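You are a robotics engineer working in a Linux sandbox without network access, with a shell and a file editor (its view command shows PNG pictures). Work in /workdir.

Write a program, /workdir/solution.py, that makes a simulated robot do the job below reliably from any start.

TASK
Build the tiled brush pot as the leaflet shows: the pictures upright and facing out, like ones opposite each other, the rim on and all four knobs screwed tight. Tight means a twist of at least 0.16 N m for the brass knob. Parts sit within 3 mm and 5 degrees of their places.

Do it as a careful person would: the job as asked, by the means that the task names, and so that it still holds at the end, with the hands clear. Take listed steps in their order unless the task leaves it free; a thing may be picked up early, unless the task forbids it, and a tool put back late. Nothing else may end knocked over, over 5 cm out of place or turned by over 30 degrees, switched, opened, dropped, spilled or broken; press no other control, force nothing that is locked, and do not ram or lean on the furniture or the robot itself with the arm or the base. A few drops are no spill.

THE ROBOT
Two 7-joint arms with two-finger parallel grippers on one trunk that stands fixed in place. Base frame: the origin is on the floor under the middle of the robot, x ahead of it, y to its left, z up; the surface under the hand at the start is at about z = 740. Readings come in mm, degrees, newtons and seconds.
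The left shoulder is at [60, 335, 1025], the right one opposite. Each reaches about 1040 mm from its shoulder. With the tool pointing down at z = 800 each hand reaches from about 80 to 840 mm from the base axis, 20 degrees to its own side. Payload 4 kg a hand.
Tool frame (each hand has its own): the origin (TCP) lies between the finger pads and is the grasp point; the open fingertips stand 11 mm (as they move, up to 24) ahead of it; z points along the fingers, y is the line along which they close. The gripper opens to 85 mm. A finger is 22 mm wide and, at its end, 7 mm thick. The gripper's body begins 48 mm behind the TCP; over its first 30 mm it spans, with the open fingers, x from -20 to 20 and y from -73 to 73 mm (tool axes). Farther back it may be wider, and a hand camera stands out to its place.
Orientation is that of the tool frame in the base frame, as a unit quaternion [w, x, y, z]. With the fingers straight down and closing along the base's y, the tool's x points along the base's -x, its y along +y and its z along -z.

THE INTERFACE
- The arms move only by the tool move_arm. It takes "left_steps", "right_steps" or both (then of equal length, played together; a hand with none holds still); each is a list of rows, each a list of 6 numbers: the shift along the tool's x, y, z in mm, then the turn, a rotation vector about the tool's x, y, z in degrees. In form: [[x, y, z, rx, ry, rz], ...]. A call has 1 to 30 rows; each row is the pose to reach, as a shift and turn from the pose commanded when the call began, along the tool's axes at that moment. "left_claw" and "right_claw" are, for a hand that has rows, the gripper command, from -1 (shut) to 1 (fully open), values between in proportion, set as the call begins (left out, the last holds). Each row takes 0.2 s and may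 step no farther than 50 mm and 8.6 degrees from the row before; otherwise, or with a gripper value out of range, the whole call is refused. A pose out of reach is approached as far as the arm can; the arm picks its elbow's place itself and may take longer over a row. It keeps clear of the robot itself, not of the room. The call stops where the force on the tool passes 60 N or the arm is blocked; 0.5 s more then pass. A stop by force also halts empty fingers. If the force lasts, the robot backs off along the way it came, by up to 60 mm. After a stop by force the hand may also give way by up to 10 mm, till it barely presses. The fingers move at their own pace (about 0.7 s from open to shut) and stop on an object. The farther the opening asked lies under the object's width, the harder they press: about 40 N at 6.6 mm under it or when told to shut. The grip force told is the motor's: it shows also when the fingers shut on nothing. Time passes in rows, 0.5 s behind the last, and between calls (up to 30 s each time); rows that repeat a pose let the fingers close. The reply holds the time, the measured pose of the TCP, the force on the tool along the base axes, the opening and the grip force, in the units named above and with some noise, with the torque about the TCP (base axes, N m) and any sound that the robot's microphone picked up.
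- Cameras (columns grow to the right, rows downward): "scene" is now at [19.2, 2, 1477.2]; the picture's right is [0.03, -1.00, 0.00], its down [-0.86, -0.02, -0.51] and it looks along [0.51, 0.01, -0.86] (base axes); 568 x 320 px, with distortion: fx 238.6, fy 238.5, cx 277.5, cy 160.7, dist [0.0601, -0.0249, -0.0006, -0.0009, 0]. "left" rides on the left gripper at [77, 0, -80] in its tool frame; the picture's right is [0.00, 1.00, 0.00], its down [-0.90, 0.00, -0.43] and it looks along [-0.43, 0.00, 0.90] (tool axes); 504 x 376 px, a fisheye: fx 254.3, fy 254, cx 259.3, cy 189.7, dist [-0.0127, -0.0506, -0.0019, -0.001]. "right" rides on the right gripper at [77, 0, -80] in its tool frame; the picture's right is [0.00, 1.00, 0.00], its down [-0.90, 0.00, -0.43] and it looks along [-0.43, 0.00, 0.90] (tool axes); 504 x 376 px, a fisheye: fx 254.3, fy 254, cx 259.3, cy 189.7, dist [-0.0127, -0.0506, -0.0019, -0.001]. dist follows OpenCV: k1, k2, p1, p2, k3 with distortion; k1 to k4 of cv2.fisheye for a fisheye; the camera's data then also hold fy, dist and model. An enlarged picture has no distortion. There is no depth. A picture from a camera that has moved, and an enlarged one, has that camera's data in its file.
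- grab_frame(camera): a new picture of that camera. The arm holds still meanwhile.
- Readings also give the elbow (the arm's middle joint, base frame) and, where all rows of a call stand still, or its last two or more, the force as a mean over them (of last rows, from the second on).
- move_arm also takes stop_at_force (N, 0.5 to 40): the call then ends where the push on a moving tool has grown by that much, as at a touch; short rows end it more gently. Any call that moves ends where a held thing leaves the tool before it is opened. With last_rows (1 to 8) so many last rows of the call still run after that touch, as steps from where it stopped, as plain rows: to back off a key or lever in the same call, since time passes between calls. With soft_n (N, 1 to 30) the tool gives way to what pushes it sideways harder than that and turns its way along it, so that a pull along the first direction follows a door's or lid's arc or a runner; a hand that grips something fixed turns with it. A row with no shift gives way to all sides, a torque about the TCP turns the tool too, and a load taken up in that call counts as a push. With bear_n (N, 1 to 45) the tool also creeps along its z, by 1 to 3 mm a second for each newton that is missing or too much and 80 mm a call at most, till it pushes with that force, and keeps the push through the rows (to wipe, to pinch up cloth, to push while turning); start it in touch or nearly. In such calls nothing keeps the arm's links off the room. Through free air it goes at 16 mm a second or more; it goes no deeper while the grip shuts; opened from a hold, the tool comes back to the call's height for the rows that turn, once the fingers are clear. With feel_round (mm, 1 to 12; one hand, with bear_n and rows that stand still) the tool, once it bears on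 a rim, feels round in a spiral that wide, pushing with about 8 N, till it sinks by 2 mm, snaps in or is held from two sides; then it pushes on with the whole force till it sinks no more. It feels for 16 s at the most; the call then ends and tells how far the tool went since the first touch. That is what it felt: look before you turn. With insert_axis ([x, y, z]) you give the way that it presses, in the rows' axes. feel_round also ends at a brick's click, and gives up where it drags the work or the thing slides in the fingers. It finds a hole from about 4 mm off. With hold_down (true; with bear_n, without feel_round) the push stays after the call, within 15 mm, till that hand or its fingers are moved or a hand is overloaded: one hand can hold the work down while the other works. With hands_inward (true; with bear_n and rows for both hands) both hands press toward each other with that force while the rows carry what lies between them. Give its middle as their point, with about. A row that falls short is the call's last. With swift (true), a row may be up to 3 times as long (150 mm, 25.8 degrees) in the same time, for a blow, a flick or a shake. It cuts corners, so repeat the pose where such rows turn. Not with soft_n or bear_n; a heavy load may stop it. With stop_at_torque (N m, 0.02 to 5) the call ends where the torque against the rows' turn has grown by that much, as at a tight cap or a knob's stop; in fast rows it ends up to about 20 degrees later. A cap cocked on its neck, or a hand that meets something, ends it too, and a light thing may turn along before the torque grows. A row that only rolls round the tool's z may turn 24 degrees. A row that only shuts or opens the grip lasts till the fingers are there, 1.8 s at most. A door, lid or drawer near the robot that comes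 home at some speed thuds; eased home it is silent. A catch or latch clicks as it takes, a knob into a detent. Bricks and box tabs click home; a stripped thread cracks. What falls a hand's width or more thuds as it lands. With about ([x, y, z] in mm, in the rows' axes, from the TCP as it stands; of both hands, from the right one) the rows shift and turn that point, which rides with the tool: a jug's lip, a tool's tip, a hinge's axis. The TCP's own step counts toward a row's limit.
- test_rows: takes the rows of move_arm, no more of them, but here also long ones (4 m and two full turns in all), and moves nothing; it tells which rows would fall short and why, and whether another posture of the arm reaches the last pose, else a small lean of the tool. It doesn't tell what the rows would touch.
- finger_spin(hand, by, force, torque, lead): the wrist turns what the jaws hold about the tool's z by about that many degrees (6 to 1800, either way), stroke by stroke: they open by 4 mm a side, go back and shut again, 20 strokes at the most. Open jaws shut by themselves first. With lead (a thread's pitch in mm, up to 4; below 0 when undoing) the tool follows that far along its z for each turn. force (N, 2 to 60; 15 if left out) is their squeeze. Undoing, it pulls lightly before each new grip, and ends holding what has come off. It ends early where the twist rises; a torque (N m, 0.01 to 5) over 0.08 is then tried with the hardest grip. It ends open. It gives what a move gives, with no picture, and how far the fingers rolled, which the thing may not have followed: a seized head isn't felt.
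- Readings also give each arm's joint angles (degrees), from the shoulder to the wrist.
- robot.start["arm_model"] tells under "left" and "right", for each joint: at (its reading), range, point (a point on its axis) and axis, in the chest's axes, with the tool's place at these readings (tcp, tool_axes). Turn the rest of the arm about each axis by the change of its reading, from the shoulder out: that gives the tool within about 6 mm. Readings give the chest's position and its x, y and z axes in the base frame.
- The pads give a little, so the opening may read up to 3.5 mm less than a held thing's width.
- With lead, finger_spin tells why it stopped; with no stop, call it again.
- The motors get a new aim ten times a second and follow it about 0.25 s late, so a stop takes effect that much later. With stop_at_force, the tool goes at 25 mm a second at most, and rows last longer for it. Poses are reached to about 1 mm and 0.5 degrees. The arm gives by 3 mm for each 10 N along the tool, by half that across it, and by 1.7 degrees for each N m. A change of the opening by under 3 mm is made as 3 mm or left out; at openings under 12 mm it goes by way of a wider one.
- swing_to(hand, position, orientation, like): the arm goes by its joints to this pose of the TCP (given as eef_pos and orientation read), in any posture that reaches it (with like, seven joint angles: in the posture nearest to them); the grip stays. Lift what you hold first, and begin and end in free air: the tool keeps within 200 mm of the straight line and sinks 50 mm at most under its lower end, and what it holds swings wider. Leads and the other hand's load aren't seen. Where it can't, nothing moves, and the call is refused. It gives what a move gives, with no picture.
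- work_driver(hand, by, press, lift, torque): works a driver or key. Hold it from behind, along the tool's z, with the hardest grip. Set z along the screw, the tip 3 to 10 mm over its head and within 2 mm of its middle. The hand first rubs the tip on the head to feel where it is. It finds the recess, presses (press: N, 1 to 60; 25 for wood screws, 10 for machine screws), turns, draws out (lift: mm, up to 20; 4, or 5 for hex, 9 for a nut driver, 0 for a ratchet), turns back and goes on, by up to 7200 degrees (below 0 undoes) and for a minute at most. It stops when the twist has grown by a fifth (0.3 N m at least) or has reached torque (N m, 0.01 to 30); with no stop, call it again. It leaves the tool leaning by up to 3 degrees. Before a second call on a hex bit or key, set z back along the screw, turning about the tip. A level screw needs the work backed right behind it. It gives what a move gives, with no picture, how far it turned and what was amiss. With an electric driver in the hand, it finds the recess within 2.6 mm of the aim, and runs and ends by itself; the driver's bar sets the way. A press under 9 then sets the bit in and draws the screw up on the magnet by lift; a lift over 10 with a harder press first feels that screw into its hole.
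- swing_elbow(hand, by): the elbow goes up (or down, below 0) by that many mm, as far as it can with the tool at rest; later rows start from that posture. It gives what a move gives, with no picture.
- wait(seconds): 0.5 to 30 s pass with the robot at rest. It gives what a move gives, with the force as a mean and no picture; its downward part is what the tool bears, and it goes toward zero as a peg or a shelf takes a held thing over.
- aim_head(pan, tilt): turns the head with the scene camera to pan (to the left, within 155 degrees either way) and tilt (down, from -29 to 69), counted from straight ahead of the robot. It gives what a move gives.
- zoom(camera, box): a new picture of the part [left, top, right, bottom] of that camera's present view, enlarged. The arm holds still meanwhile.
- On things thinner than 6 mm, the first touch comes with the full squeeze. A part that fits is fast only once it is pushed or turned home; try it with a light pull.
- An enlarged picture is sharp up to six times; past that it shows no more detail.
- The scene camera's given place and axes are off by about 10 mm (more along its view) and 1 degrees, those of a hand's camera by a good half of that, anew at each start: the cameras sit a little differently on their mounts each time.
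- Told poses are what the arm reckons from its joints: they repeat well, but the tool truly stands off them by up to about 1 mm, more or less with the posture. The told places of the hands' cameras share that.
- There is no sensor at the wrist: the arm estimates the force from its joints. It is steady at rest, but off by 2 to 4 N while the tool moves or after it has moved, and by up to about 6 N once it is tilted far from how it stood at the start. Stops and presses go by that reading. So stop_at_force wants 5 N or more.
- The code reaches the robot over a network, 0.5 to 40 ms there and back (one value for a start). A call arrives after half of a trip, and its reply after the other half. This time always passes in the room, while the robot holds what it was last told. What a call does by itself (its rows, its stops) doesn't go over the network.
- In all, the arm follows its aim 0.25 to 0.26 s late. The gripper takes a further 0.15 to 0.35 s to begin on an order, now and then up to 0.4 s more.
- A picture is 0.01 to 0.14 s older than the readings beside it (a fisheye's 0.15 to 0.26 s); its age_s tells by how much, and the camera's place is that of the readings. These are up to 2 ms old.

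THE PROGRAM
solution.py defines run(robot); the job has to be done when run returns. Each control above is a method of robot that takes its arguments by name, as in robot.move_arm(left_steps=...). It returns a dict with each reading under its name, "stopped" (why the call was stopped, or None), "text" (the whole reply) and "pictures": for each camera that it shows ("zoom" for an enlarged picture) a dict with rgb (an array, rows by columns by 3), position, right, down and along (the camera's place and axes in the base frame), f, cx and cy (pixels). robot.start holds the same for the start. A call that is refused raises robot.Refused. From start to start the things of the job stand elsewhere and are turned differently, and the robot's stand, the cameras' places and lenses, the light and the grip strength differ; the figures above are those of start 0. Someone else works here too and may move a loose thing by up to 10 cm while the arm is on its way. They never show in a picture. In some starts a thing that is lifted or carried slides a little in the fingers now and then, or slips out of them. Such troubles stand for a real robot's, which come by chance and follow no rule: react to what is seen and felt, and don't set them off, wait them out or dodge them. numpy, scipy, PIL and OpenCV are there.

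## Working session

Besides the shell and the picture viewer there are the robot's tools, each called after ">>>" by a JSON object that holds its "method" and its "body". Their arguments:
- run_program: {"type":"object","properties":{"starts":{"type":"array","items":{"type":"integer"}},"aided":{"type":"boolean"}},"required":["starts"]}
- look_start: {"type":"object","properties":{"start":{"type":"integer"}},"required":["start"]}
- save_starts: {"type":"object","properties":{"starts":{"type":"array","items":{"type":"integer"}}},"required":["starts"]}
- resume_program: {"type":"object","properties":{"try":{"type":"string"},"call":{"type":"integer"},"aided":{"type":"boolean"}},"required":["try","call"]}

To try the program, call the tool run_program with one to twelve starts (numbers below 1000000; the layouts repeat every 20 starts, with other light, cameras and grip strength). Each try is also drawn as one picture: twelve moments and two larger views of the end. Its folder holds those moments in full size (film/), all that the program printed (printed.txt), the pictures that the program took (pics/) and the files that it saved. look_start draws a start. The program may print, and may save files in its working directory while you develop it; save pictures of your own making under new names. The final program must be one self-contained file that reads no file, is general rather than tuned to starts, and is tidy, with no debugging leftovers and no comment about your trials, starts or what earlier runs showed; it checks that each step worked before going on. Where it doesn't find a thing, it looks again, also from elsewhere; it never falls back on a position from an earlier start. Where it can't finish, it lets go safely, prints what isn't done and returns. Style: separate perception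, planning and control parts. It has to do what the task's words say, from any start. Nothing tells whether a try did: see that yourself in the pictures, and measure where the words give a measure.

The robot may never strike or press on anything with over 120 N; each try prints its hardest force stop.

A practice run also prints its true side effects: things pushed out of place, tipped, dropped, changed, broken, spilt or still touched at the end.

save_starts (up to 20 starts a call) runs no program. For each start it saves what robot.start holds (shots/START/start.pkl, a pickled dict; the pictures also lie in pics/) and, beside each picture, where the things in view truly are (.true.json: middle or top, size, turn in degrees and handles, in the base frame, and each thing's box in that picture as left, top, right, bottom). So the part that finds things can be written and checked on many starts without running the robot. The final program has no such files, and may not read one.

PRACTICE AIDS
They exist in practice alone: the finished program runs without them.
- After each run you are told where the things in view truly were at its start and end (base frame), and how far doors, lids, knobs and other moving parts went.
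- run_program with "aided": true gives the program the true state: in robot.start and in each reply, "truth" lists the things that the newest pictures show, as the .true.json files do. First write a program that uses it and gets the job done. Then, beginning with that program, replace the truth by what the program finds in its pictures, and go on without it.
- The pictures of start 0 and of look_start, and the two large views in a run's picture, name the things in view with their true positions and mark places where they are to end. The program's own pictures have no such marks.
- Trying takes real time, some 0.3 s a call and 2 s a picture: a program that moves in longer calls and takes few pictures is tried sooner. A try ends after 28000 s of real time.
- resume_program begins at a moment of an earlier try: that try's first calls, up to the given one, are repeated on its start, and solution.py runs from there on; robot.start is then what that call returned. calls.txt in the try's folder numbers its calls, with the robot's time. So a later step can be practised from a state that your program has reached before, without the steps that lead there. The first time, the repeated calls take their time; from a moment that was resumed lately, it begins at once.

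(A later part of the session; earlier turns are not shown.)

```bash
cd /workdir; for s in 0 1 2 3 4 5; do echo == $s; grep -h "GAP\|PRINT" runs/014_start$s/log.txt | awk '{printf "%s; ", $0} END {print ""}' | sed 's/GAP //g' | cut -c1-1200; done; for s in 0 1; do echo; tail -32 runs/014_start$s/log.txt | grep "fit#\|PRINT" | cut -c1-200; done
```

```text
== 0
[76|125] post True -0.4 1; [100|160] post True -0.1 1; [122|192] post True 0.6 1; [146|224] post True -0.2 1; [172|265] tile True 1.8 1; [195|298] tile True -0.1 1; [217|332] tile True 1.1 1; [242|364] tile True 0.7 1; [266|404] rim True -0.4 1; [301|463] PRINT Looking again: the pot is not to be made out.; 
== 1
[82|138] post True 1.3 1; [106|172] post True 0.3 1; [128|204] post True 0.6 1; [150|234] post True 0.4 1; [173|268] tile True 1.2 1; [196|298] tile True 1.0 1; [221|332] tile True 1.4 1; [243|362] tile True 0.9 1; [282|425] PRINT Looking again: the pot is not to be made out.; 
== 2
[79|140] post True 0.0 1; [104|178] post True 0.7 1; [128|210] post True 0.7 1; [153|244] post True 1.4 1; [180|288] tile True 0.3 1; [202|315] tile False 104.3 1; [242|350] tile False 99.2 5; [243|351] PRINT Looking again: the tile does not go into its seat.; 
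== 3
[83|135] post True 0.1 1; [107|170] post True 0.8 1; [130|203] post True 0.3 1; [152|233] post True 1.3 1; [179|281] tile True 1.9 1; [204|314] tile True 0.9 1; [227|348] tile True 1.2 1; [262|404] tile True 1.2 1; [275|422] PRINT Looking again: the fingers did not shut on the rim.; [314|496] rim True 0.1 1; [335|525] knob True 1.1 1; [393|726] knob True 1.1 1; [448|928] knob True 0.4 1; [509|1164] knob True 1.1 1; 
== 4
[82|133] post True -1.2 1; [95|158] PRINT Looking again: the post slipped out of the fingers.; [152|251] post True 0.6 1; [176|293] post True 0.6 1; [189|310] PRINT Looking again: the post slipped out of the fingers.; [226|361] PRINT Looking again: no post part is to be seen.; 
== 5
[83|138] post True 0.1 1; [107|172] post True 0.6 1; [131|206] post True 0.8 1; [153|237] post True 0.2 1; [176|276] tile True 0.8 1; [201|312] tile True 0.6 1; [226|349] tile True 1.3 1; [251|384] tile True 1.2 1; [274|415] rim True 0.1 1; [294|446] knob True 1.1 1; [354|642] knob True 1.0 1; [359|649] PRINT Looking again: the knob is not on its rod.; [396|711] knob False 10.2 1; [433|742] knob False 10.3 5; [434|743] PRINT Looking again: the knob does not go into its seat.; 

[273|415]   fit#96 locate knobx1 v62x1 s0.51 n113 d[ 0.1 -0.   0.3] r[-0.  -0.  -3.9] vs truth [ 0.1  0.6 -0. ] yaw 49.9
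[273|415]   fit#97 locate knobx1 v62x1 s0.56 n115 d[0.3 0.1 0.4] r[ 0.  -0.  -4.3] vs truth [0.4 0.7 0.4] yaw 45.7
[273|415]   fit#98 locate knobx1 v62x1 s0.57 n120 d[0.3 0.1 0.4] r[ 0.  -0.   4.4] vs truth [0.4 0.7 0.4] yaw 44.3
[273|415]   fit#99 locate knobx1 v62x1 s0.42 n120 d[-0.1 -0.1 -0.2] r[-0.  -0.   0.2] vs truth [ 0.   0.5 -0.2] yaw 60.1
[280|424]   fit#100 follow_pot basex10 v63x1 s0.18 n695 d[-0.2  0.1 -0.1] r[-0. -0. -0.] vs truth [0.5 0.7 0.9] yaw -89.8
[289|441]   fit#101 follow_pot basex10 v64x4 s0.33 n2767 d[-0.8  0.4 -0.5] r[-0.   0.  -0.1] 
[289|441]   fit#102 follow_pot basex1 v64x4 s0.44 n727 d[ 0.4 -0.5 -0.4] r[0. 0. 0.] 
[292|447]   fit#103 follow_pot basex10 v68x1 s0.17 n694 d[-0.1  0.1  0.3] r[-0.  -0.   0.2] vs truth [0.2 0.6 0.3] yaw -89.7
[301|463]   fit#104 follow_pot basex10 v69x4 s0.32 n2752 d[-0.5  0.5 -0.1] r[-0.   0.  -0.1] 
[301|463]   fit#105 follow_pot basex1 v69x4 s0.42 n727 d[ 0.5 -0.5 -0.2] r[ 0.  -0.   0.1] 
[301|463] PRINT Looking again: the pot is not to be made out.

[252|377]   fit#89 locate rimx1 v58x1 s0.77 n286 d[ 0.6 -0.1  0.3] r[ 0.   0.  -0.2] vs truth [-0.  -0.7  0.4] yaw -179.9
[252|377]   fit#90 locate rimx1 v58x1 s0.77 n286 d[-0. -0.  0.] r[0. 0. 0.] vs truth [-0.  -0.7  0.4] yaw -179.9
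[260|389]   fit#91 follow_pot basex9 v59x1 s0.19 n693 d[-1.  -1.5 -0.2] r[ 0.   0.  -0.3] vs truth [-0.2  0.   1. ] yaw -0.1
[269|402]   fit#92 follow_pot basex9 v60x4 s0.27 n3103 d[-0.8 -1.7 -0.4] r[-0.  -0.  -0.4] 
[269|402]   fit#93 follow_pot basex1 v60x4 s0.33 n638 d[ 0.2  0.9 -0.1] r[ 0.  0. -0.] 
[273|412]   fit#94 follow_pot basex9 v64x1 s0.19 n674 d[-0.3 -0.8  0. ] r[ 0.   0.  -0.1] vs truth [-0.2  0.   0.7] yaw -0.3
[282|425]   fit#95 follow_pot basex9 v65x4 s0.31 n3057 d[-0.2 -0.9 -0.2] r[ 0. -0. -0.] 
[282|425]   fit#96 follow_pot basex1 v65x4 s0.36 n622 d[ 0.1  0.9 -0. ] r[0. 0. 0.] 
[282|425] PRINT Looking again: the pot is not to be made out.
```

```bash
cd /workdir; ls; ls src runs; wc -l src/*.py; cat build.py
```

```text
armdev.py
base_lib.py
build.py
dev.py
dump.py
lay.py
log.txt
main.py
meas.py
mont.py
pics
probe009.py
runs
shots
solution.py
src
start0
sv.py
t0.py
t1.py
t10.py
t11.py
t12.py
t13.py
t2.py
t3.py
t4.py
t5.py
t6.py
t7.py
t8.py
t9.py
tab.py
v
runs:
002_start1
003_start1
004_start1
005_start0
006_start0
007_start0
008_start0
009_start1
009_start12
009_start2
009_start3
009_start4
009_start8
010_start0
011_start0
012_start0
012_start1
013_start2
014_start0
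014_start1
014_start2
014_start3
014_start4
014_start5

src:
arm0.py
control.py
debug.py
edges.py
exp1.py
geometry.py
job.py
parts.py
planning.py
survey.py
   51 src/arm0.py
  183 src/control.py
   73 src/debug.py
  256 src/edges.py
   26 src/exp1.py
   91 src/geometry.py
  349 src/job.py
  259 src/parts.py
  299 src/planning.py
  160 src/survey.py
 1747 total
import sys,os
mods=['head','geometry','parts','edges','survey','strays','planning','control','job']+sys.argv[1:]
open('/workdir/solution.py','w').write(''.join(open(f'/workdir/src/{m}.py').read() for m in mods if os.path.exists(f'/workdir/src/{m}.py')))
```

```bash
cd /workdir; cat src/geometry.py src/parts.py
```

```text
import functools
import itertools
from dataclasses import dataclass

import cv2
import numpy as np
from scipy import ndimage
from scipy.optimize import least_squares
from scipy.spatial.transform import Rotation

# ======================================================================================
# Geometry: poses are 4 x 4 matrices in the base frame, in millimetres and degrees
# ======================================================================================

TABLE_Z = 740.0
UP = np.array([0.0, 0.0, 1.0])
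POINT_DOWN = np.diag([-1.0, 1.0, -1.0])


def pose(position=(0.0, 0.0, 0.0), rotation=None):
    result = np.eye(4)
    result[:3, 3] = position
    if rotation is not None:
        result[:3, :3] = rotation
    return result


def turn(vector):
    return cv2.Rodrigues(np.radians(np.asarray(vector, float)))[0]


def turn_vector(rotation):
    return Rotation.from_matrix(rotation[:3, :3]).as_rotvec(degrees=True)


def upright(x, y, z, yaw=0.0):
    return pose((x, y, z), turn([0, 0, yaw]))


def tool_pose(position, yaw, lean=0.0):
    """A tool that points down; a positive lean swings its tip towards its camera's side."""
    return pose(position, turn([0, 0, yaw]) @ POINT_DOWN @ turn([0, lean, 0]))


def inverse(T):
    return np.linalg.inv(T)


def transform(T, points):
    return np.asarray(points, float) @ T[:3, :3].T + T[:3, 3]


def shifted(T, offset):
    return pose(T[:3, 3] + offset, T[:3, :3])


def raised(T, height):
    return shifted(T, UP * height)


def at_height(T, z):
    return raised(T, z - T[2, 3])


def wrap(angle, period=360.0):
    return (angle + period / 2) % period - period / 2


def bearing(vector):
    return float(np.degrees(np.arctan2(vector[1], vector[0])))


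def yaw_of(rotation):
    """The part of a rotation that is about the vertical."""
    return bearing((rotation[0, 0] + rotation[1, 1], rotation[1, 0] - rotation[0, 1]))


def tool_yaw(T):
    return yaw_of(T[:3, :3] @ POINT_DOWN)


def tilt_of(T):
    return float(np.degrees(np.arccos(np.clip(T[2, 2], -1, 1))))


def flat_distance(a, b):
    return float(np.linalg.norm(a[:2, 3] - b[:2, 3]))


def unit(vectors):
    return vectors / (np.linalg.norm(vectors, axis=-1, keepdims=True) + 1e-12)


# ======================================================================================
# Parts: what the kit, its holders and the gripper look like
# ======================================================================================

PITCH = 45.0  # from the middle of the pot to a rod, along either axis
CORNERS = [(-PITCH, -PITCH), (PITCH, -PITCH), (PITCH, PITCH), (-PITCH, PITCH)]
PLATE_TOP = 16.4
SOCKET_FLOOR = 12.0
ROD_TIP = 139.0
POST_HEIGHT = 105.0
TILE_HEIGHT = 99.0
RIM_HEIGHT = 12.0
RIM_SEAT = SOCKET_FLOOR + POST_HEIGHT
KNOB_SINK = 5.0  # how far a knob drops over a rod before its thread takes
HOLDER_TOP = 12.0
HOLDER_PLACES = (-93.0, -31.0, 31.0, 93.0)


@dataclass
class Shape:
    """Points along a body's edges, to match with pictures, and boxes that fill the body."""
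    points: np.ndarray
    tangents: np.ndarray
    faces: np.ndarray  # the normals on both sides of each point
    sharp: np.ndarray  # sharp edges show even where they are not on the outline
    boxes: np.ndarray  # lowest and highest corner of each box

    def skin(self):
        return skin(self.boxes)

    @classmethod
    def build(cls, edges, boxes, spacing, fewest=1):
        rows = []
        for start, end, one, other, sharp in edges:
            start, end = np.array(start, float), np.array(end, float)
            count = max(fewest, round(np.linalg.norm(end - start) / spacing))
            for share in (np.arange(count) + 0.5) / count:
                rows.append((start + share * (end - start), unit(end - start), (one, other), sharp))
        return cls(*(np.array(column) for column in zip(*rows)), np.array(boxes, float))


@dataclass(eq=False)
class Part:
    kind: str
    pose: np.ndarray
    shape: Shape = None
    picture: str = None

    def __post_init__(self):
        self.shape = self.shape or SHAPES[self.kind]

    def at(self, new_pose):
        return Part(self.kind, new_pose, self.shape, self.picture)

    @property
    def corners(self):
        return transform(self.pose, box_corners(self.shape.boxes).reshape(-1, 3))

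    @property
    def middle(self):
        return (self.corners.min(0) + self.corners.max(0)) / 2


def box(half_x, half_y, bottom, top, x=0.0, y=0.0):
    return [(x - half_x, y - half_y, bottom), (x + half_x, y + half_y, top)]


def box_corners(boxes):
    return np.array([list(itertools.product(*zip(*one))) for one in boxes])


def skin(boxes):
    """Points spread over the faces of boxes, more closely on small ones."""
    points = []
    for low, high in boxes:
        spacing = np.clip(np.min(high - low) / 2, 6, 24)
        lines = [np.linspace(a, b, int(np.ceil((b - a) / spacing)) + 1) for a, b in zip(low, high)]
        grid = np.array(list(itertools.product(*lines)))
        points.append(grid[np.any((grid == low) | (grid == high), axis=1)])
    return np.concatenate(points)


def rectangle(half_x, half_y, x=0.0, y=0.0):
    return np.array([(-half_x, -half_y), (half_x, -half_y), (half_x, half_y), (-half_x, half_y)]) + (x, y)


def polygon(radius, sides, x=0.0, y=0.0):
    angles = (np.arange(sides) + 0.5) * 2 * np.pi / sides
    return radius * np.c_[np.cos(angles), np.sin(angles)] + (x, y)


def prism_edges(outline, bottom, top):
    """Edges of an upright prism; the outline runs anticlockwise, or clockwise round a hole."""
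    following = np.roll(outline, -1, 0)
    sides = unit(following - outline)
    outward = np.c_[sides[:, 1], -sides[:, 0], np.zeros(len(sides))]
    edges = []
    for i, (a, b) in enumerate(zip(outline, following)):
        edges.append(((*a, top), (*b, top), outward[i], UP, True))
        edges.append(((*a, bottom), (*b, bottom), outward[i], -UP, True))
        bend = np.cross(outward[i - 1], outward[i])[2]
        if bend > 0:
            edges.append(((*a, bottom), (*a, top), outward[i - 1], outward[i], bend > 0.7))
    return edges


def hole_edges(outline, top):
    return [edge for edge in prism_edges(outline[::-1], top - 1, top) if edge[0][2] == top]


def lathe_edges(profile, sides, x=0.0, y=0.0):
    """Edges of a round body, from the radii and heights of its side; only its top ring is sharp."""
    rings = [np.c_[polygon(radius, sides, x, y), np.full(sides, z)] for radius, z in profile]
    normals = [unit(np.cross(np.roll(low, -1, 0) - low, high - low)) for low, high in zip(rings, rings[1:])]
    normals.append(np.tile(UP, (sides, 1)))
    edges = []
    for level, (low, high) in enumerate(zip(rings, rings[1:])):
        for i in range(sides):
            edges.append((low[i], high[i], normals[level][i - 1], normals[level][i], False))
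            edges.append((high[i - 1], high[i], normals[level][i - 1], normals[level + 1][i - 1],
                          high is rings[-1] and profile[-1][0] > 1))
    return edges


def base_shape():
    edges = prism_edges(rectangle(64.4, 64.4), 0, PLATE_TOP)
    boxes = [box(64.4, 64.4, 0, PLATE_TOP)]
    for x, y in CORNERS:
        edges += hole_edges(rectangle(12.65, 12.65, x, y), PLATE_TOP)
        edges += lathe_edges([(2.85, ROD_TIP - depth) for depth in range(11, 0, -2)] + [(2, ROD_TIP)], 20, x, y)
        boxes.append(box(2.1, 2.1, PLATE_TOP, ROD_TIP, x, y))
    return Shape.build(edges, boxes, 4.0)


def post_shape():
    """The grooves are in the +x and +y faces and widen at the top."""
    side, floor = 11.9, 7.0

    def outline(lip):
        return np.array([(-side, -side), (side, -side), (side, -lip), (floor, -lip), (floor, lip), (side, lip),
                         (side, side), (lip, side), (lip, floor), (-lip, floor), (-lip, side), (-side, side)])

    edges = [edge for edge in prism_edges(outline(4.4), 0, POST_HEIGHT) if edge[0][2] == 0]
    edges += [edge for edge in prism_edges(outline(5.4), 0, POST_HEIGHT) if edge[0][2] > 0]
    edges += hole_edges(polygon(3.7, 12), POST_HEIGHT)
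    boxes = [[(x0, y0, 0), (x1, y1, POST_HEIGHT)] for x0, y0, x1, y1 in
             [(-side, -side, floor, floor), (-side, -side, side, -5), (-side, -side, -5, side), (5, 5, side, side)]]
    return Shape.build(edges, boxes, 4.0, fewest=3)


def notch_shape():
    """The outline of the +x groove in the top of a post."""
    outline = [(11, -5.4), (7, -5.4), (7, 5.4), (11, 5.4)]
    edges = [((*a, POST_HEIGHT), (*b, POST_HEIGHT), UP, UP, True) for a, b in zip(outline, outline[1:])]
    return Shape.build(edges, np.zeros((0, 2, 3)), 0.7)


def tile_shape():
    """The picture is on the -y face."""
    edges = prism_edges(rectangle(37.25, 3.45), 0.2, TILE_HEIGHT - 0.5)
    return Shape.build(edges, [box(37.25, 3.45, 0, TILE_HEIGHT - 0.5)], 5.0, fewest=12)


def rim_shape():
    edges = prism_edges(rectangle(60, 60), 0, RIM_HEIGHT) + prism_edges(rectangle(35, 35)[::-1], 0, RIM_HEIGHT)
    for x, y in CORNERS:
        edges += hole_edges(polygon(3.8, 12, x, y), RIM_HEIGHT)
    boxes = [box(60, 12.5, 0, RIM_HEIGHT, y=side) for side in (-47.5, 47.5)]
    boxes += [box(12.5, 60, 0, RIM_HEIGHT, x=side) for side in (-47.5, 47.5)]
    return Shape.build(edges, boxes, 4.0)


def knob_shape():
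    """A narrow foot, a twelve-sided collar and a dome."""
    dome = [(10.3, 13.3), (8.5, 16.4), (6.35, 17.9), (3.2, 19.0), (0.3, 19.4)]
    edges = prism_edges(polygon(11.0, 12), 4.15, 13.3) + lathe_edges(dome, 24)
    boxes = [box(10, 4.3, 4, 13.3), box(4.3, 10, 4, 13.3), box(7.4, 7.4, 4, 14), box(5.5, 5.5, 0, 17), box(3, 3, 0, 18.5)]
    return Shape.build(edges, boxes, 1.2)


def holder_shape(half_width, fixture):
    edges = prism_edges(rectangle(half_width, 125), 0, HOLDER_TOP)
    boxes = [box(half_width, 125, 0, HOLDER_TOP)] + [box(*fixture, y=y) for y in HOLDER_PLACES]
    return Shape.build(edges, boxes, 5.0)


def leaflet_shape():
    """A tent card that rises at 60 degrees from a foot line along y."""
    levels = np.arange(0, 280, 20)
    return block_shape([box(160 - z / 1.75, 212, z, z + 20, x=157) for z in levels])


def block_shape(boxes):
    """A body that only hides things or stands in the way."""
    return Shape(np.zeros((0, 3)), np.zeros((0, 3)), np.zeros((0, 2, 3)), np.zeros(0, bool), np.array(boxes, float))


SHAPES = {
    'base': base_shape(), 'post': post_shape(), 'tile': tile_shape(), 'rim': rim_shape(), 'knob': knob_shape(),
    'stand': holder_shape(35, (3, 3, HOLDER_TOP, 34)), 'rack': holder_shape(47.5, (30, 10, HOLDER_TOP, 38)),
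    'leaflet': leaflet_shape(), 'notch': notch_shape(),
}


def fingertip_reach(opening):
    """How far the fingertips stand ahead of the TCP; each finger swings on a link."""
    return float(np.sqrt(57.5 ** 2 - (opening / 2 - 5.7) ** 2) - 33.2)


@functools.lru_cache(maxsize=None)
def gripper_shape(opening):
    """Fingers, knuckles, body, camera and wrist, in the tool frame."""
    tip, half = fingertip_reach(opening), opening / 2
    boxes = [box(18, max(45, half + 31), -78, -48), box(40, 64, -150, -78),
             box(30, 25, -150, -62, x=70), box(48, 48, -350, -150)]
    for side in (-1, 1):
        boxes.append(box(11, 3.75, tip - 38, tip, y=side * (half + 3.75)))
        boxes.append(box(13, 5, tip - 38, tip - 12, y=side * (half + 12)))
        boxes.append(box(19, 15, -48, tip - 38, y=side * (half + 16)))
    return block_shape(boxes)


class Solids:
    """The boxes of several parts, in the base frame."""

    def __init__(self, parts):
        rows = [(part.pose[:3, :3], transform(part.pose, one.mean(0)), (one[1] - one[0]) / 2)
                for part in parts for one in part.shape.boxes]
        self.axes = np.reshape([row[0] for row in rows], (-1, 3, 3))
        self.middles, self.halves = (np.reshape([row[k] for row in rows], (-1, 3)) for k in (1, 2))
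        self.extents = np.einsum('nij,nj->ni', np.abs(self.axes), self.halves)

    def near(self, points, distance):
        low, high = points.min(0) - distance, points.max(0) + distance
        return np.all((self.middles - self.extents < high) & (self.middles + self.extents > low), axis=1)

    def clearance(self, points, enough=25.0):
        """From the points to the nearest box; below zero inside one."""
        near = self.near(points, enough)
        if not near.any():
            return enough
        points = points[points[:, 2] < (self.middles + self.extents)[near, 2].max() + enough]
        outside = np.abs((points - self.middles[near, None]) @ self.axes[near]) - self.halves[near, None]
        distances = np.linalg.norm(np.maximum(outside, 0), axis=2) + np.minimum(outside.max(2), 0)
        return min(enough, float(distances.min()))

    def hide(self, points, eye, margin):
        """Whether a box, grown by the margin, lies between each point and the eye."""
        near = self.near(np.r_[points, [eye]], 1.0)
        start = (points - self.middles[near, None]) @ self.axes[near]
        ray = (eye - points) @ self.axes[near]
        ray[np.abs(ray) < 1e-9] = 1e-9
        halves = self.halves[near, None] + margin
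        one, other = (-halves - start) / ray, (halves - start) / ray
        enter, leave = np.minimum(one, other).max(2), np.maximum(one, other).min(2)
        return ((enter < leave) & (leave > 0) & (leave < 1)).any(0)
```

```bash
cd /workdir; cat src/edges.py
```

```text
# ======================================================================================
# Perception, 1: matching a part's edges with pictures
# ======================================================================================

# How far a part may be from where it is expected: along x, y, z, then about x, y, z
ON_TABLE = (6.0, 6.0, 0.7, 0.1, 0.1, 4.0)
UNMOVED = (2.0, 2.0, 0.7, 0.1, 0.1, 1.0)
IN_HOLDER = (4.0, 4.0, 1.0, 1.0, 1.0, 4.0)
IN_FINGERS = (1.2, 1.0, 3.0, 0.5, 0.7, 0.7)
SLIPPED = (3.0, 1.0, 7.0, 2.0, 3.0, 1.5)
ANY_WAY = (6.0, 6.0, 5.0, 1.0, 1.0, 3.0)

# Brightness and two colour differences; wood and table often differ only in colour
CONTRASTS = np.array([[0.3, 0.5, 0.2], [0.8, 0.0, -0.8], [0.4, -0.8, 0.4]])


@dataclass
class View:
    """An undistorted picture from a hand's camera."""
    image: np.ndarray
    camera: np.ndarray
    focal: float
    centre: np.ndarray
    hand: list  # the gripper and its load

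    @property
    def eye(self):
        return self.camera[:3, 3]

    def project(self, points):
        """Pixel positions, and whether they are in the picture."""
        local = transform(inverse(self.camera), points)
        pixels = self.focal * local[..., :2] / np.maximum(local[..., 2:], 1.0) + self.centre
        size = np.array(self.image.shape[1::-1])
        return pixels, (local[..., 2] > 1) & np.all((pixels > 1) & (pixels < size - 2), axis=-1)

    def sample(self, points, layer=None):
        """Values of the picture, or of a layer of the same size, at a two-dimensional array of points."""
        pixels = self.project(points)[0].astype(np.float32)
        return cv2.remap(self.image if layer is None else layer, pixels[..., 0], pixels[..., 1],
                         cv2.INTER_LINEAR, borderMode=cv2.BORDER_REPLICATE)

    def shows(self, points, others=()):
        return self.project(points)[1] & ~Solids([*self.hand, *others]).hide(points, self.eye, 0.5)


class Lens:
    """A hand's fisheye camera: where it sits on the tool and what it can see."""

    def __init__(self, picture, tool):
        self.mount = inverse(tool) @ self.told_pose(picture)
        self.error = np.eye(4)
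        self.focal, self.centre = picture['f'], np.array([picture['cx'], picture['cy']])
        self.distortion = np.array(picture['dist'])
        self.size = np.array(picture['rgb'].shape[1::-1])

    @staticmethod
    def told_pose(picture):
        axes = np.column_stack([picture[name] for name in ('right', 'down', 'along')])
        return pose(picture['position'], Rotation.from_matrix(axes).as_matrix())

    def pixels(self, tool, points):
        local = transform(inverse(tool @ self.mount @ self.error), points)
        radius = np.linalg.norm(local[:, :2], axis=1, keepdims=True)
        angle = np.minimum(np.arctan2(radius, local[:, 2:]), 1.2)
        angle = angle * (1 + angle ** (2 * np.arange(1, 5)) @ self.distortion[:4, None])
        return self.centre + self.focal * angle * unit(local[:, :2])

    def sees(self, tool, points, others):
        pixels = self.pixels(tool, points)
        inside = np.all((pixels > 5) & (pixels < self.size - 5) & (np.abs(pixels - self.centre) < 190), axis=1)
        return inside & ~Solids(others).hide(points, (tool @ self.mount @ self.error)[:3, 3], 0.5)

    def box_around(self, tool, points, margin):
        """The piece of the picture that holds the points, with a margin in millimetres."""
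        around = (points[:, None] + margin * np.r_[np.eye(3), -np.eye(3)]).reshape(-1, 3)
        pixels = np.clip(self.pixels(tool, around), np.maximum(self.centre - 190, 0), np.minimum(self.centre + 190, self.size))
        half = min(max(42, np.ptp(pixels, axis=0).max() / 2), self.size.min() / 2)
        middle = np.clip((pixels.min(0) + pixels.max(0)) / 2, half, self.size - half)
        return [int(value) for value in np.r_[middle - half, middle + half]]

    def view(self, picture, hand):
        return View(picture['rgb'].astype(np.float32), self.told_pose(picture) @ self.error, picture['f'],
                    np.array([picture['cx'], picture['cy']]), hand)


@dataclass
class Edges:
    """Visible edge points, and the contrast met at a row of offsets across each of them."""
    points: np.ndarray
    normals: np.ndarray
    grain: np.ndarray  # millimetres per pixel
    offsets: np.ndarray
    contrast: np.ndarray

    @property
    def tolerance(self):
        return np.hypot(0.25, 0.8 * self.grain)

    def slopes(self, frame):
        """How far each point moves across its edge for each small shift and turn of the frame."""
        points, normals = transform(inverse(frame), self.points), self.normals @ frame[:3, :3]
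        return np.c_[normals, np.radians(np.cross(points, normals))]

    def nearest(self, expected, spread):
        """Offset and contrast of the best edge near the expected offset."""
        c = self.contrast
        peaks = (c[:, 1:-1] >= c[:, :-2]) & (c[:, 1:-1] > c[:, 2:])
        nearness = np.exp(-0.5 * ((self.offsets[1:-1] - expected[:, None]) / spread[:, None]) ** 2)
        best = np.argmax(peaks * c[:, 1:-1] * nearness, axis=1) + 1
        rows = np.arange(len(c))
        before, at, after = (c[rows, best + k] for k in (-1, 0, 1))
        between = np.clip(0.5 * (before - after) / np.minimum(before - 2 * at + after, -1e-6), -0.5, 0.5)
        return self.offsets[best] + between * (self.offsets[1] - self.offsets[0]), at * peaks[rows, best - 1]

    def support(self, expected):
        """How much more contrast lies at the expected offsets than a little beside them."""
        agreement = []
        for aside in (0.0, -2.5, 2.5):
            aim = expected + aside * self.tolerance
            offsets, contrast = self.nearest(aim, self.tolerance)
            agreement.append(np.mean(contrast * np.exp(-0.5 * ((offsets - aim) / (0.8 * self.tolerance)) ** 2)))
        return float(agreement[0] - np.mean(agreement[1:]))


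@dataclass
class Match:
    motion: np.ndarray  # takes the parts from where they were expected to where they are
    support: float  # how clearly the pictures show their edges there, from about 0 to 1
    count: int

    @property
    def found(self):
        return self.support > 0.25


def visible_edges(parts, view, others):
    points = np.concatenate([transform(part.pose, part.shape.points) for part in parts])
    tangents = np.concatenate([part.shape.tangents @ part.pose[:3, :3].T for part in parts])
    faces = np.concatenate([part.shape.faces @ part.pose[:3, :3].T for part in parts])
    sharp = np.concatenate([part.shape.sharp for part in parts])
    sight = unit(view.eye - points)
    facing = np.einsum('nkj,nj->nk', faces, sight) > 0
    normals = np.cross(tangents, sight)
    keep = np.where(sharp, facing.any(1), facing[:, 0] != facing[:, 1]) & (np.linalg.norm(normals, axis=1) > 0.15)
    keep[keep] = view.shows(points[keep], others) & ~Solids(parts).hide(points[keep], view.eye, -0.4)
    return points[keep], unit(normals[keep]), np.cross(sight, unit(normals))[keep]


def read_edges(parts, views, others, reach):
    offsets = np.linspace(-reach, reach, 81)
    step = offsets[1] - offsets[0]
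    rows = []
    for view in views:
        points, normals, tangents = visible_edges(parts, view, others)
        if len(points) == 0:
            continue
        grain = transform(inverse(view.camera), points)[:, 2] / view.focal
        across = points[:, None] + offsets[:, None] * normals[:, None]
        colours = np.mean([view.sample(across + (k * grain[:, None] * tangents)[:, None]) for k in (-2, 0, 2)], axis=0)
        blur = max(0.8, np.median(grain) / step, 0.1 / step)
        change = ndimage.gaussian_filter1d(colours @ CONTRASTS.T, blur, axis=1, order=1, mode='nearest')
        level = ndimage.gaussian_filter1d(colours.mean(2), 6 * blur, axis=1, mode='nearest')
        strength = np.linalg.norm(change, axis=2) * blur / (level + 25)
        strength = np.maximum(strength - 0.7 * ndimage.gaussian_filter1d(strength, 4 * blur, axis=1, mode='nearest'), 0)
        rows.append((points, normals, grain, strength / (strength + 0.02)))
    if not rows:
        return None
    points, normals, grain, contrast = (np.concatenate(column) for column in zip(*rows))
    return Edges(points, normals, grain, offsets, contrast)


def search_motion(edges, frame, slack, so_far, scales):
    """The motion, within the slack, that lays the edges on the most contrast; searched ever more finely."""
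    random = np.random.default_rng(0)
    chosen = random.permutation(len(edges.points))[:400]
    slopes, contrast = edges.slopes(frame)[chosen], edges.contrast[chosen]
    step = edges.offsets[1] - edges.offsets[0]
    best = np.zeros((1, 6))
    for scale in scales:
        spread = np.linalg.inv(6 * slopes.T @ slopes / len(slopes) / scale ** 2 + np.diag(slack ** -2))
        tries = best[random.integers(len(best), size=2000)] + random.multivariate_normal(np.zeros(6), spread, 2000)
        tries = np.r_[best, tries]
        smooth = ndimage.gaussian_filter1d(contrast, max(0.7, min(1.5, 0.25 * scale) / step), axis=1, mode='constant')
        smooth = np.pad(smooth, ((0, 0), (1, 1)))
        columns = np.clip(np.rint((tries @ slopes.T - edges.offsets[0]) / step).astype(int) + 1, 0, smooth.shape[1] - 1)
        likelihood = np.exp(-0.01 * np.sum(((so_far + tries) / slack) ** 2, axis=1))
        best = tries[np.argsort(-smooth[np.arange(len(slopes)), columns].mean(1) * likelihood)[:30]]
    return best[0]


def refine_motion(edges, frame, slack, so_far):
    """A robust least-squares step onto the nearest edges, and how well it lands on them."""
    slopes, tolerance = edges.slopes(frame), edges.tolerance
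    motion = np.zeros(6)
    for spread in (1.5, 1.0, 1.0):
        offsets, contrast = edges.nearest(slopes @ motion, 1.5 * spread * tolerance)
        misfit = (offsets - slopes @ motion) / tolerance
        weights = contrast / (1 + (misfit / spread) ** 2) ** 2 / tolerance ** 2 * min(1.0, 100 / len(offsets))
        motion = np.linalg.solve(slopes.T @ (weights[:, None] * slopes) + np.diag(slack ** -2),
                                 slopes.T @ (weights * offsets) - so_far / slack ** 2)
    return motion, edges.support(slopes @ motion)


def support(parts, views, others):
    """How clearly the views show the parts' edges just where they are."""
    edges = read_edges(parts, views, others, 3.5)
    return edges.support(np.zeros(len(edges.points))) if edges else 0.0


def match(parts, views, slack, others=(), frame=None):
    """Move the parts as one body, about the frame, till their edges lie on those in the views."""
    slack = np.array(slack, float)
    frame = pose(parts[0].middle, parts[0].pose[:3, :3]) if frame is None else frame
    step, clearness, edges = np.zeros(6), 0.0, None
    for reach, scales in ((2.5 * slack[:3].max() + 2, (30, 3, 1.5, 0.8)), (3.5, (1.2, 0.8, 0.5, 0.25)), (3.5, None)):
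        moved = frame @ pose(step[:3], turn(step[3:]))
        edges = read_edges([part.at(moved @ inverse(frame) @ part.pose) for part in parts], views, others, reach)
        if edges is None or len(edges.points) < 15:
            return Match(np.eye(4), 0.0, 0)
        pivot = pose(moved[:3, 3], frame[:3, :3])
        if scales:
            step = step + search_motion(edges, pivot, slack, step, scales)
        else:
            change, clearness = refine_motion(edges, pivot, slack, step)
            step = step + change
    return Match(frame @ pose(step[:3], turn(step[3:])) @ inverse(frame), clearness, len(edges.points))


def match_near_first(parts, views, slacks, others=(), frame=None):
    """A match within the first slack, unless a wider one is clearly better."""
    best = None
    for slack in slacks:
        seen = match(parts, views, slack, others, frame)
        if best is None or seen.support > best.support + 0.06:
            best = seen
    return best


def camera_error(views, poses):
    """How a camera really sits against its told place, from the poses that it saw of the pot's base."""
    centre = pose(UP * ROD_TIP / 2)

    def misfit(guess):
        error, base = pose(guess[:3], turn(guess[3:6])), upright(*guess[6:]) @ centre
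        rows = [guess[:3] / 6, guess[3:6] / 1.0, [(guess[8] - TABLE_Z) / 0.3]]
        for view, seen in zip(views, poses):
            off = inverse(base) @ view.camera @ error @ inverse(view.camera) @ seen @ centre
            rows += [off[:3, 3] / 0.5, turn_vector(off) / 0.15]
        return np.concatenate(rows)

    start = np.r_[np.zeros(6), poses[0][:2, 3], TABLE_Z, yaw_of(poses[0])]
    result = least_squares(misfit, start, loss='soft_l1')
    return pose(result.x[:3], turn(result.x[3:6])), upright(*result.x[6:]), float(np.sqrt(np.mean(result.fun ** 2)))
```

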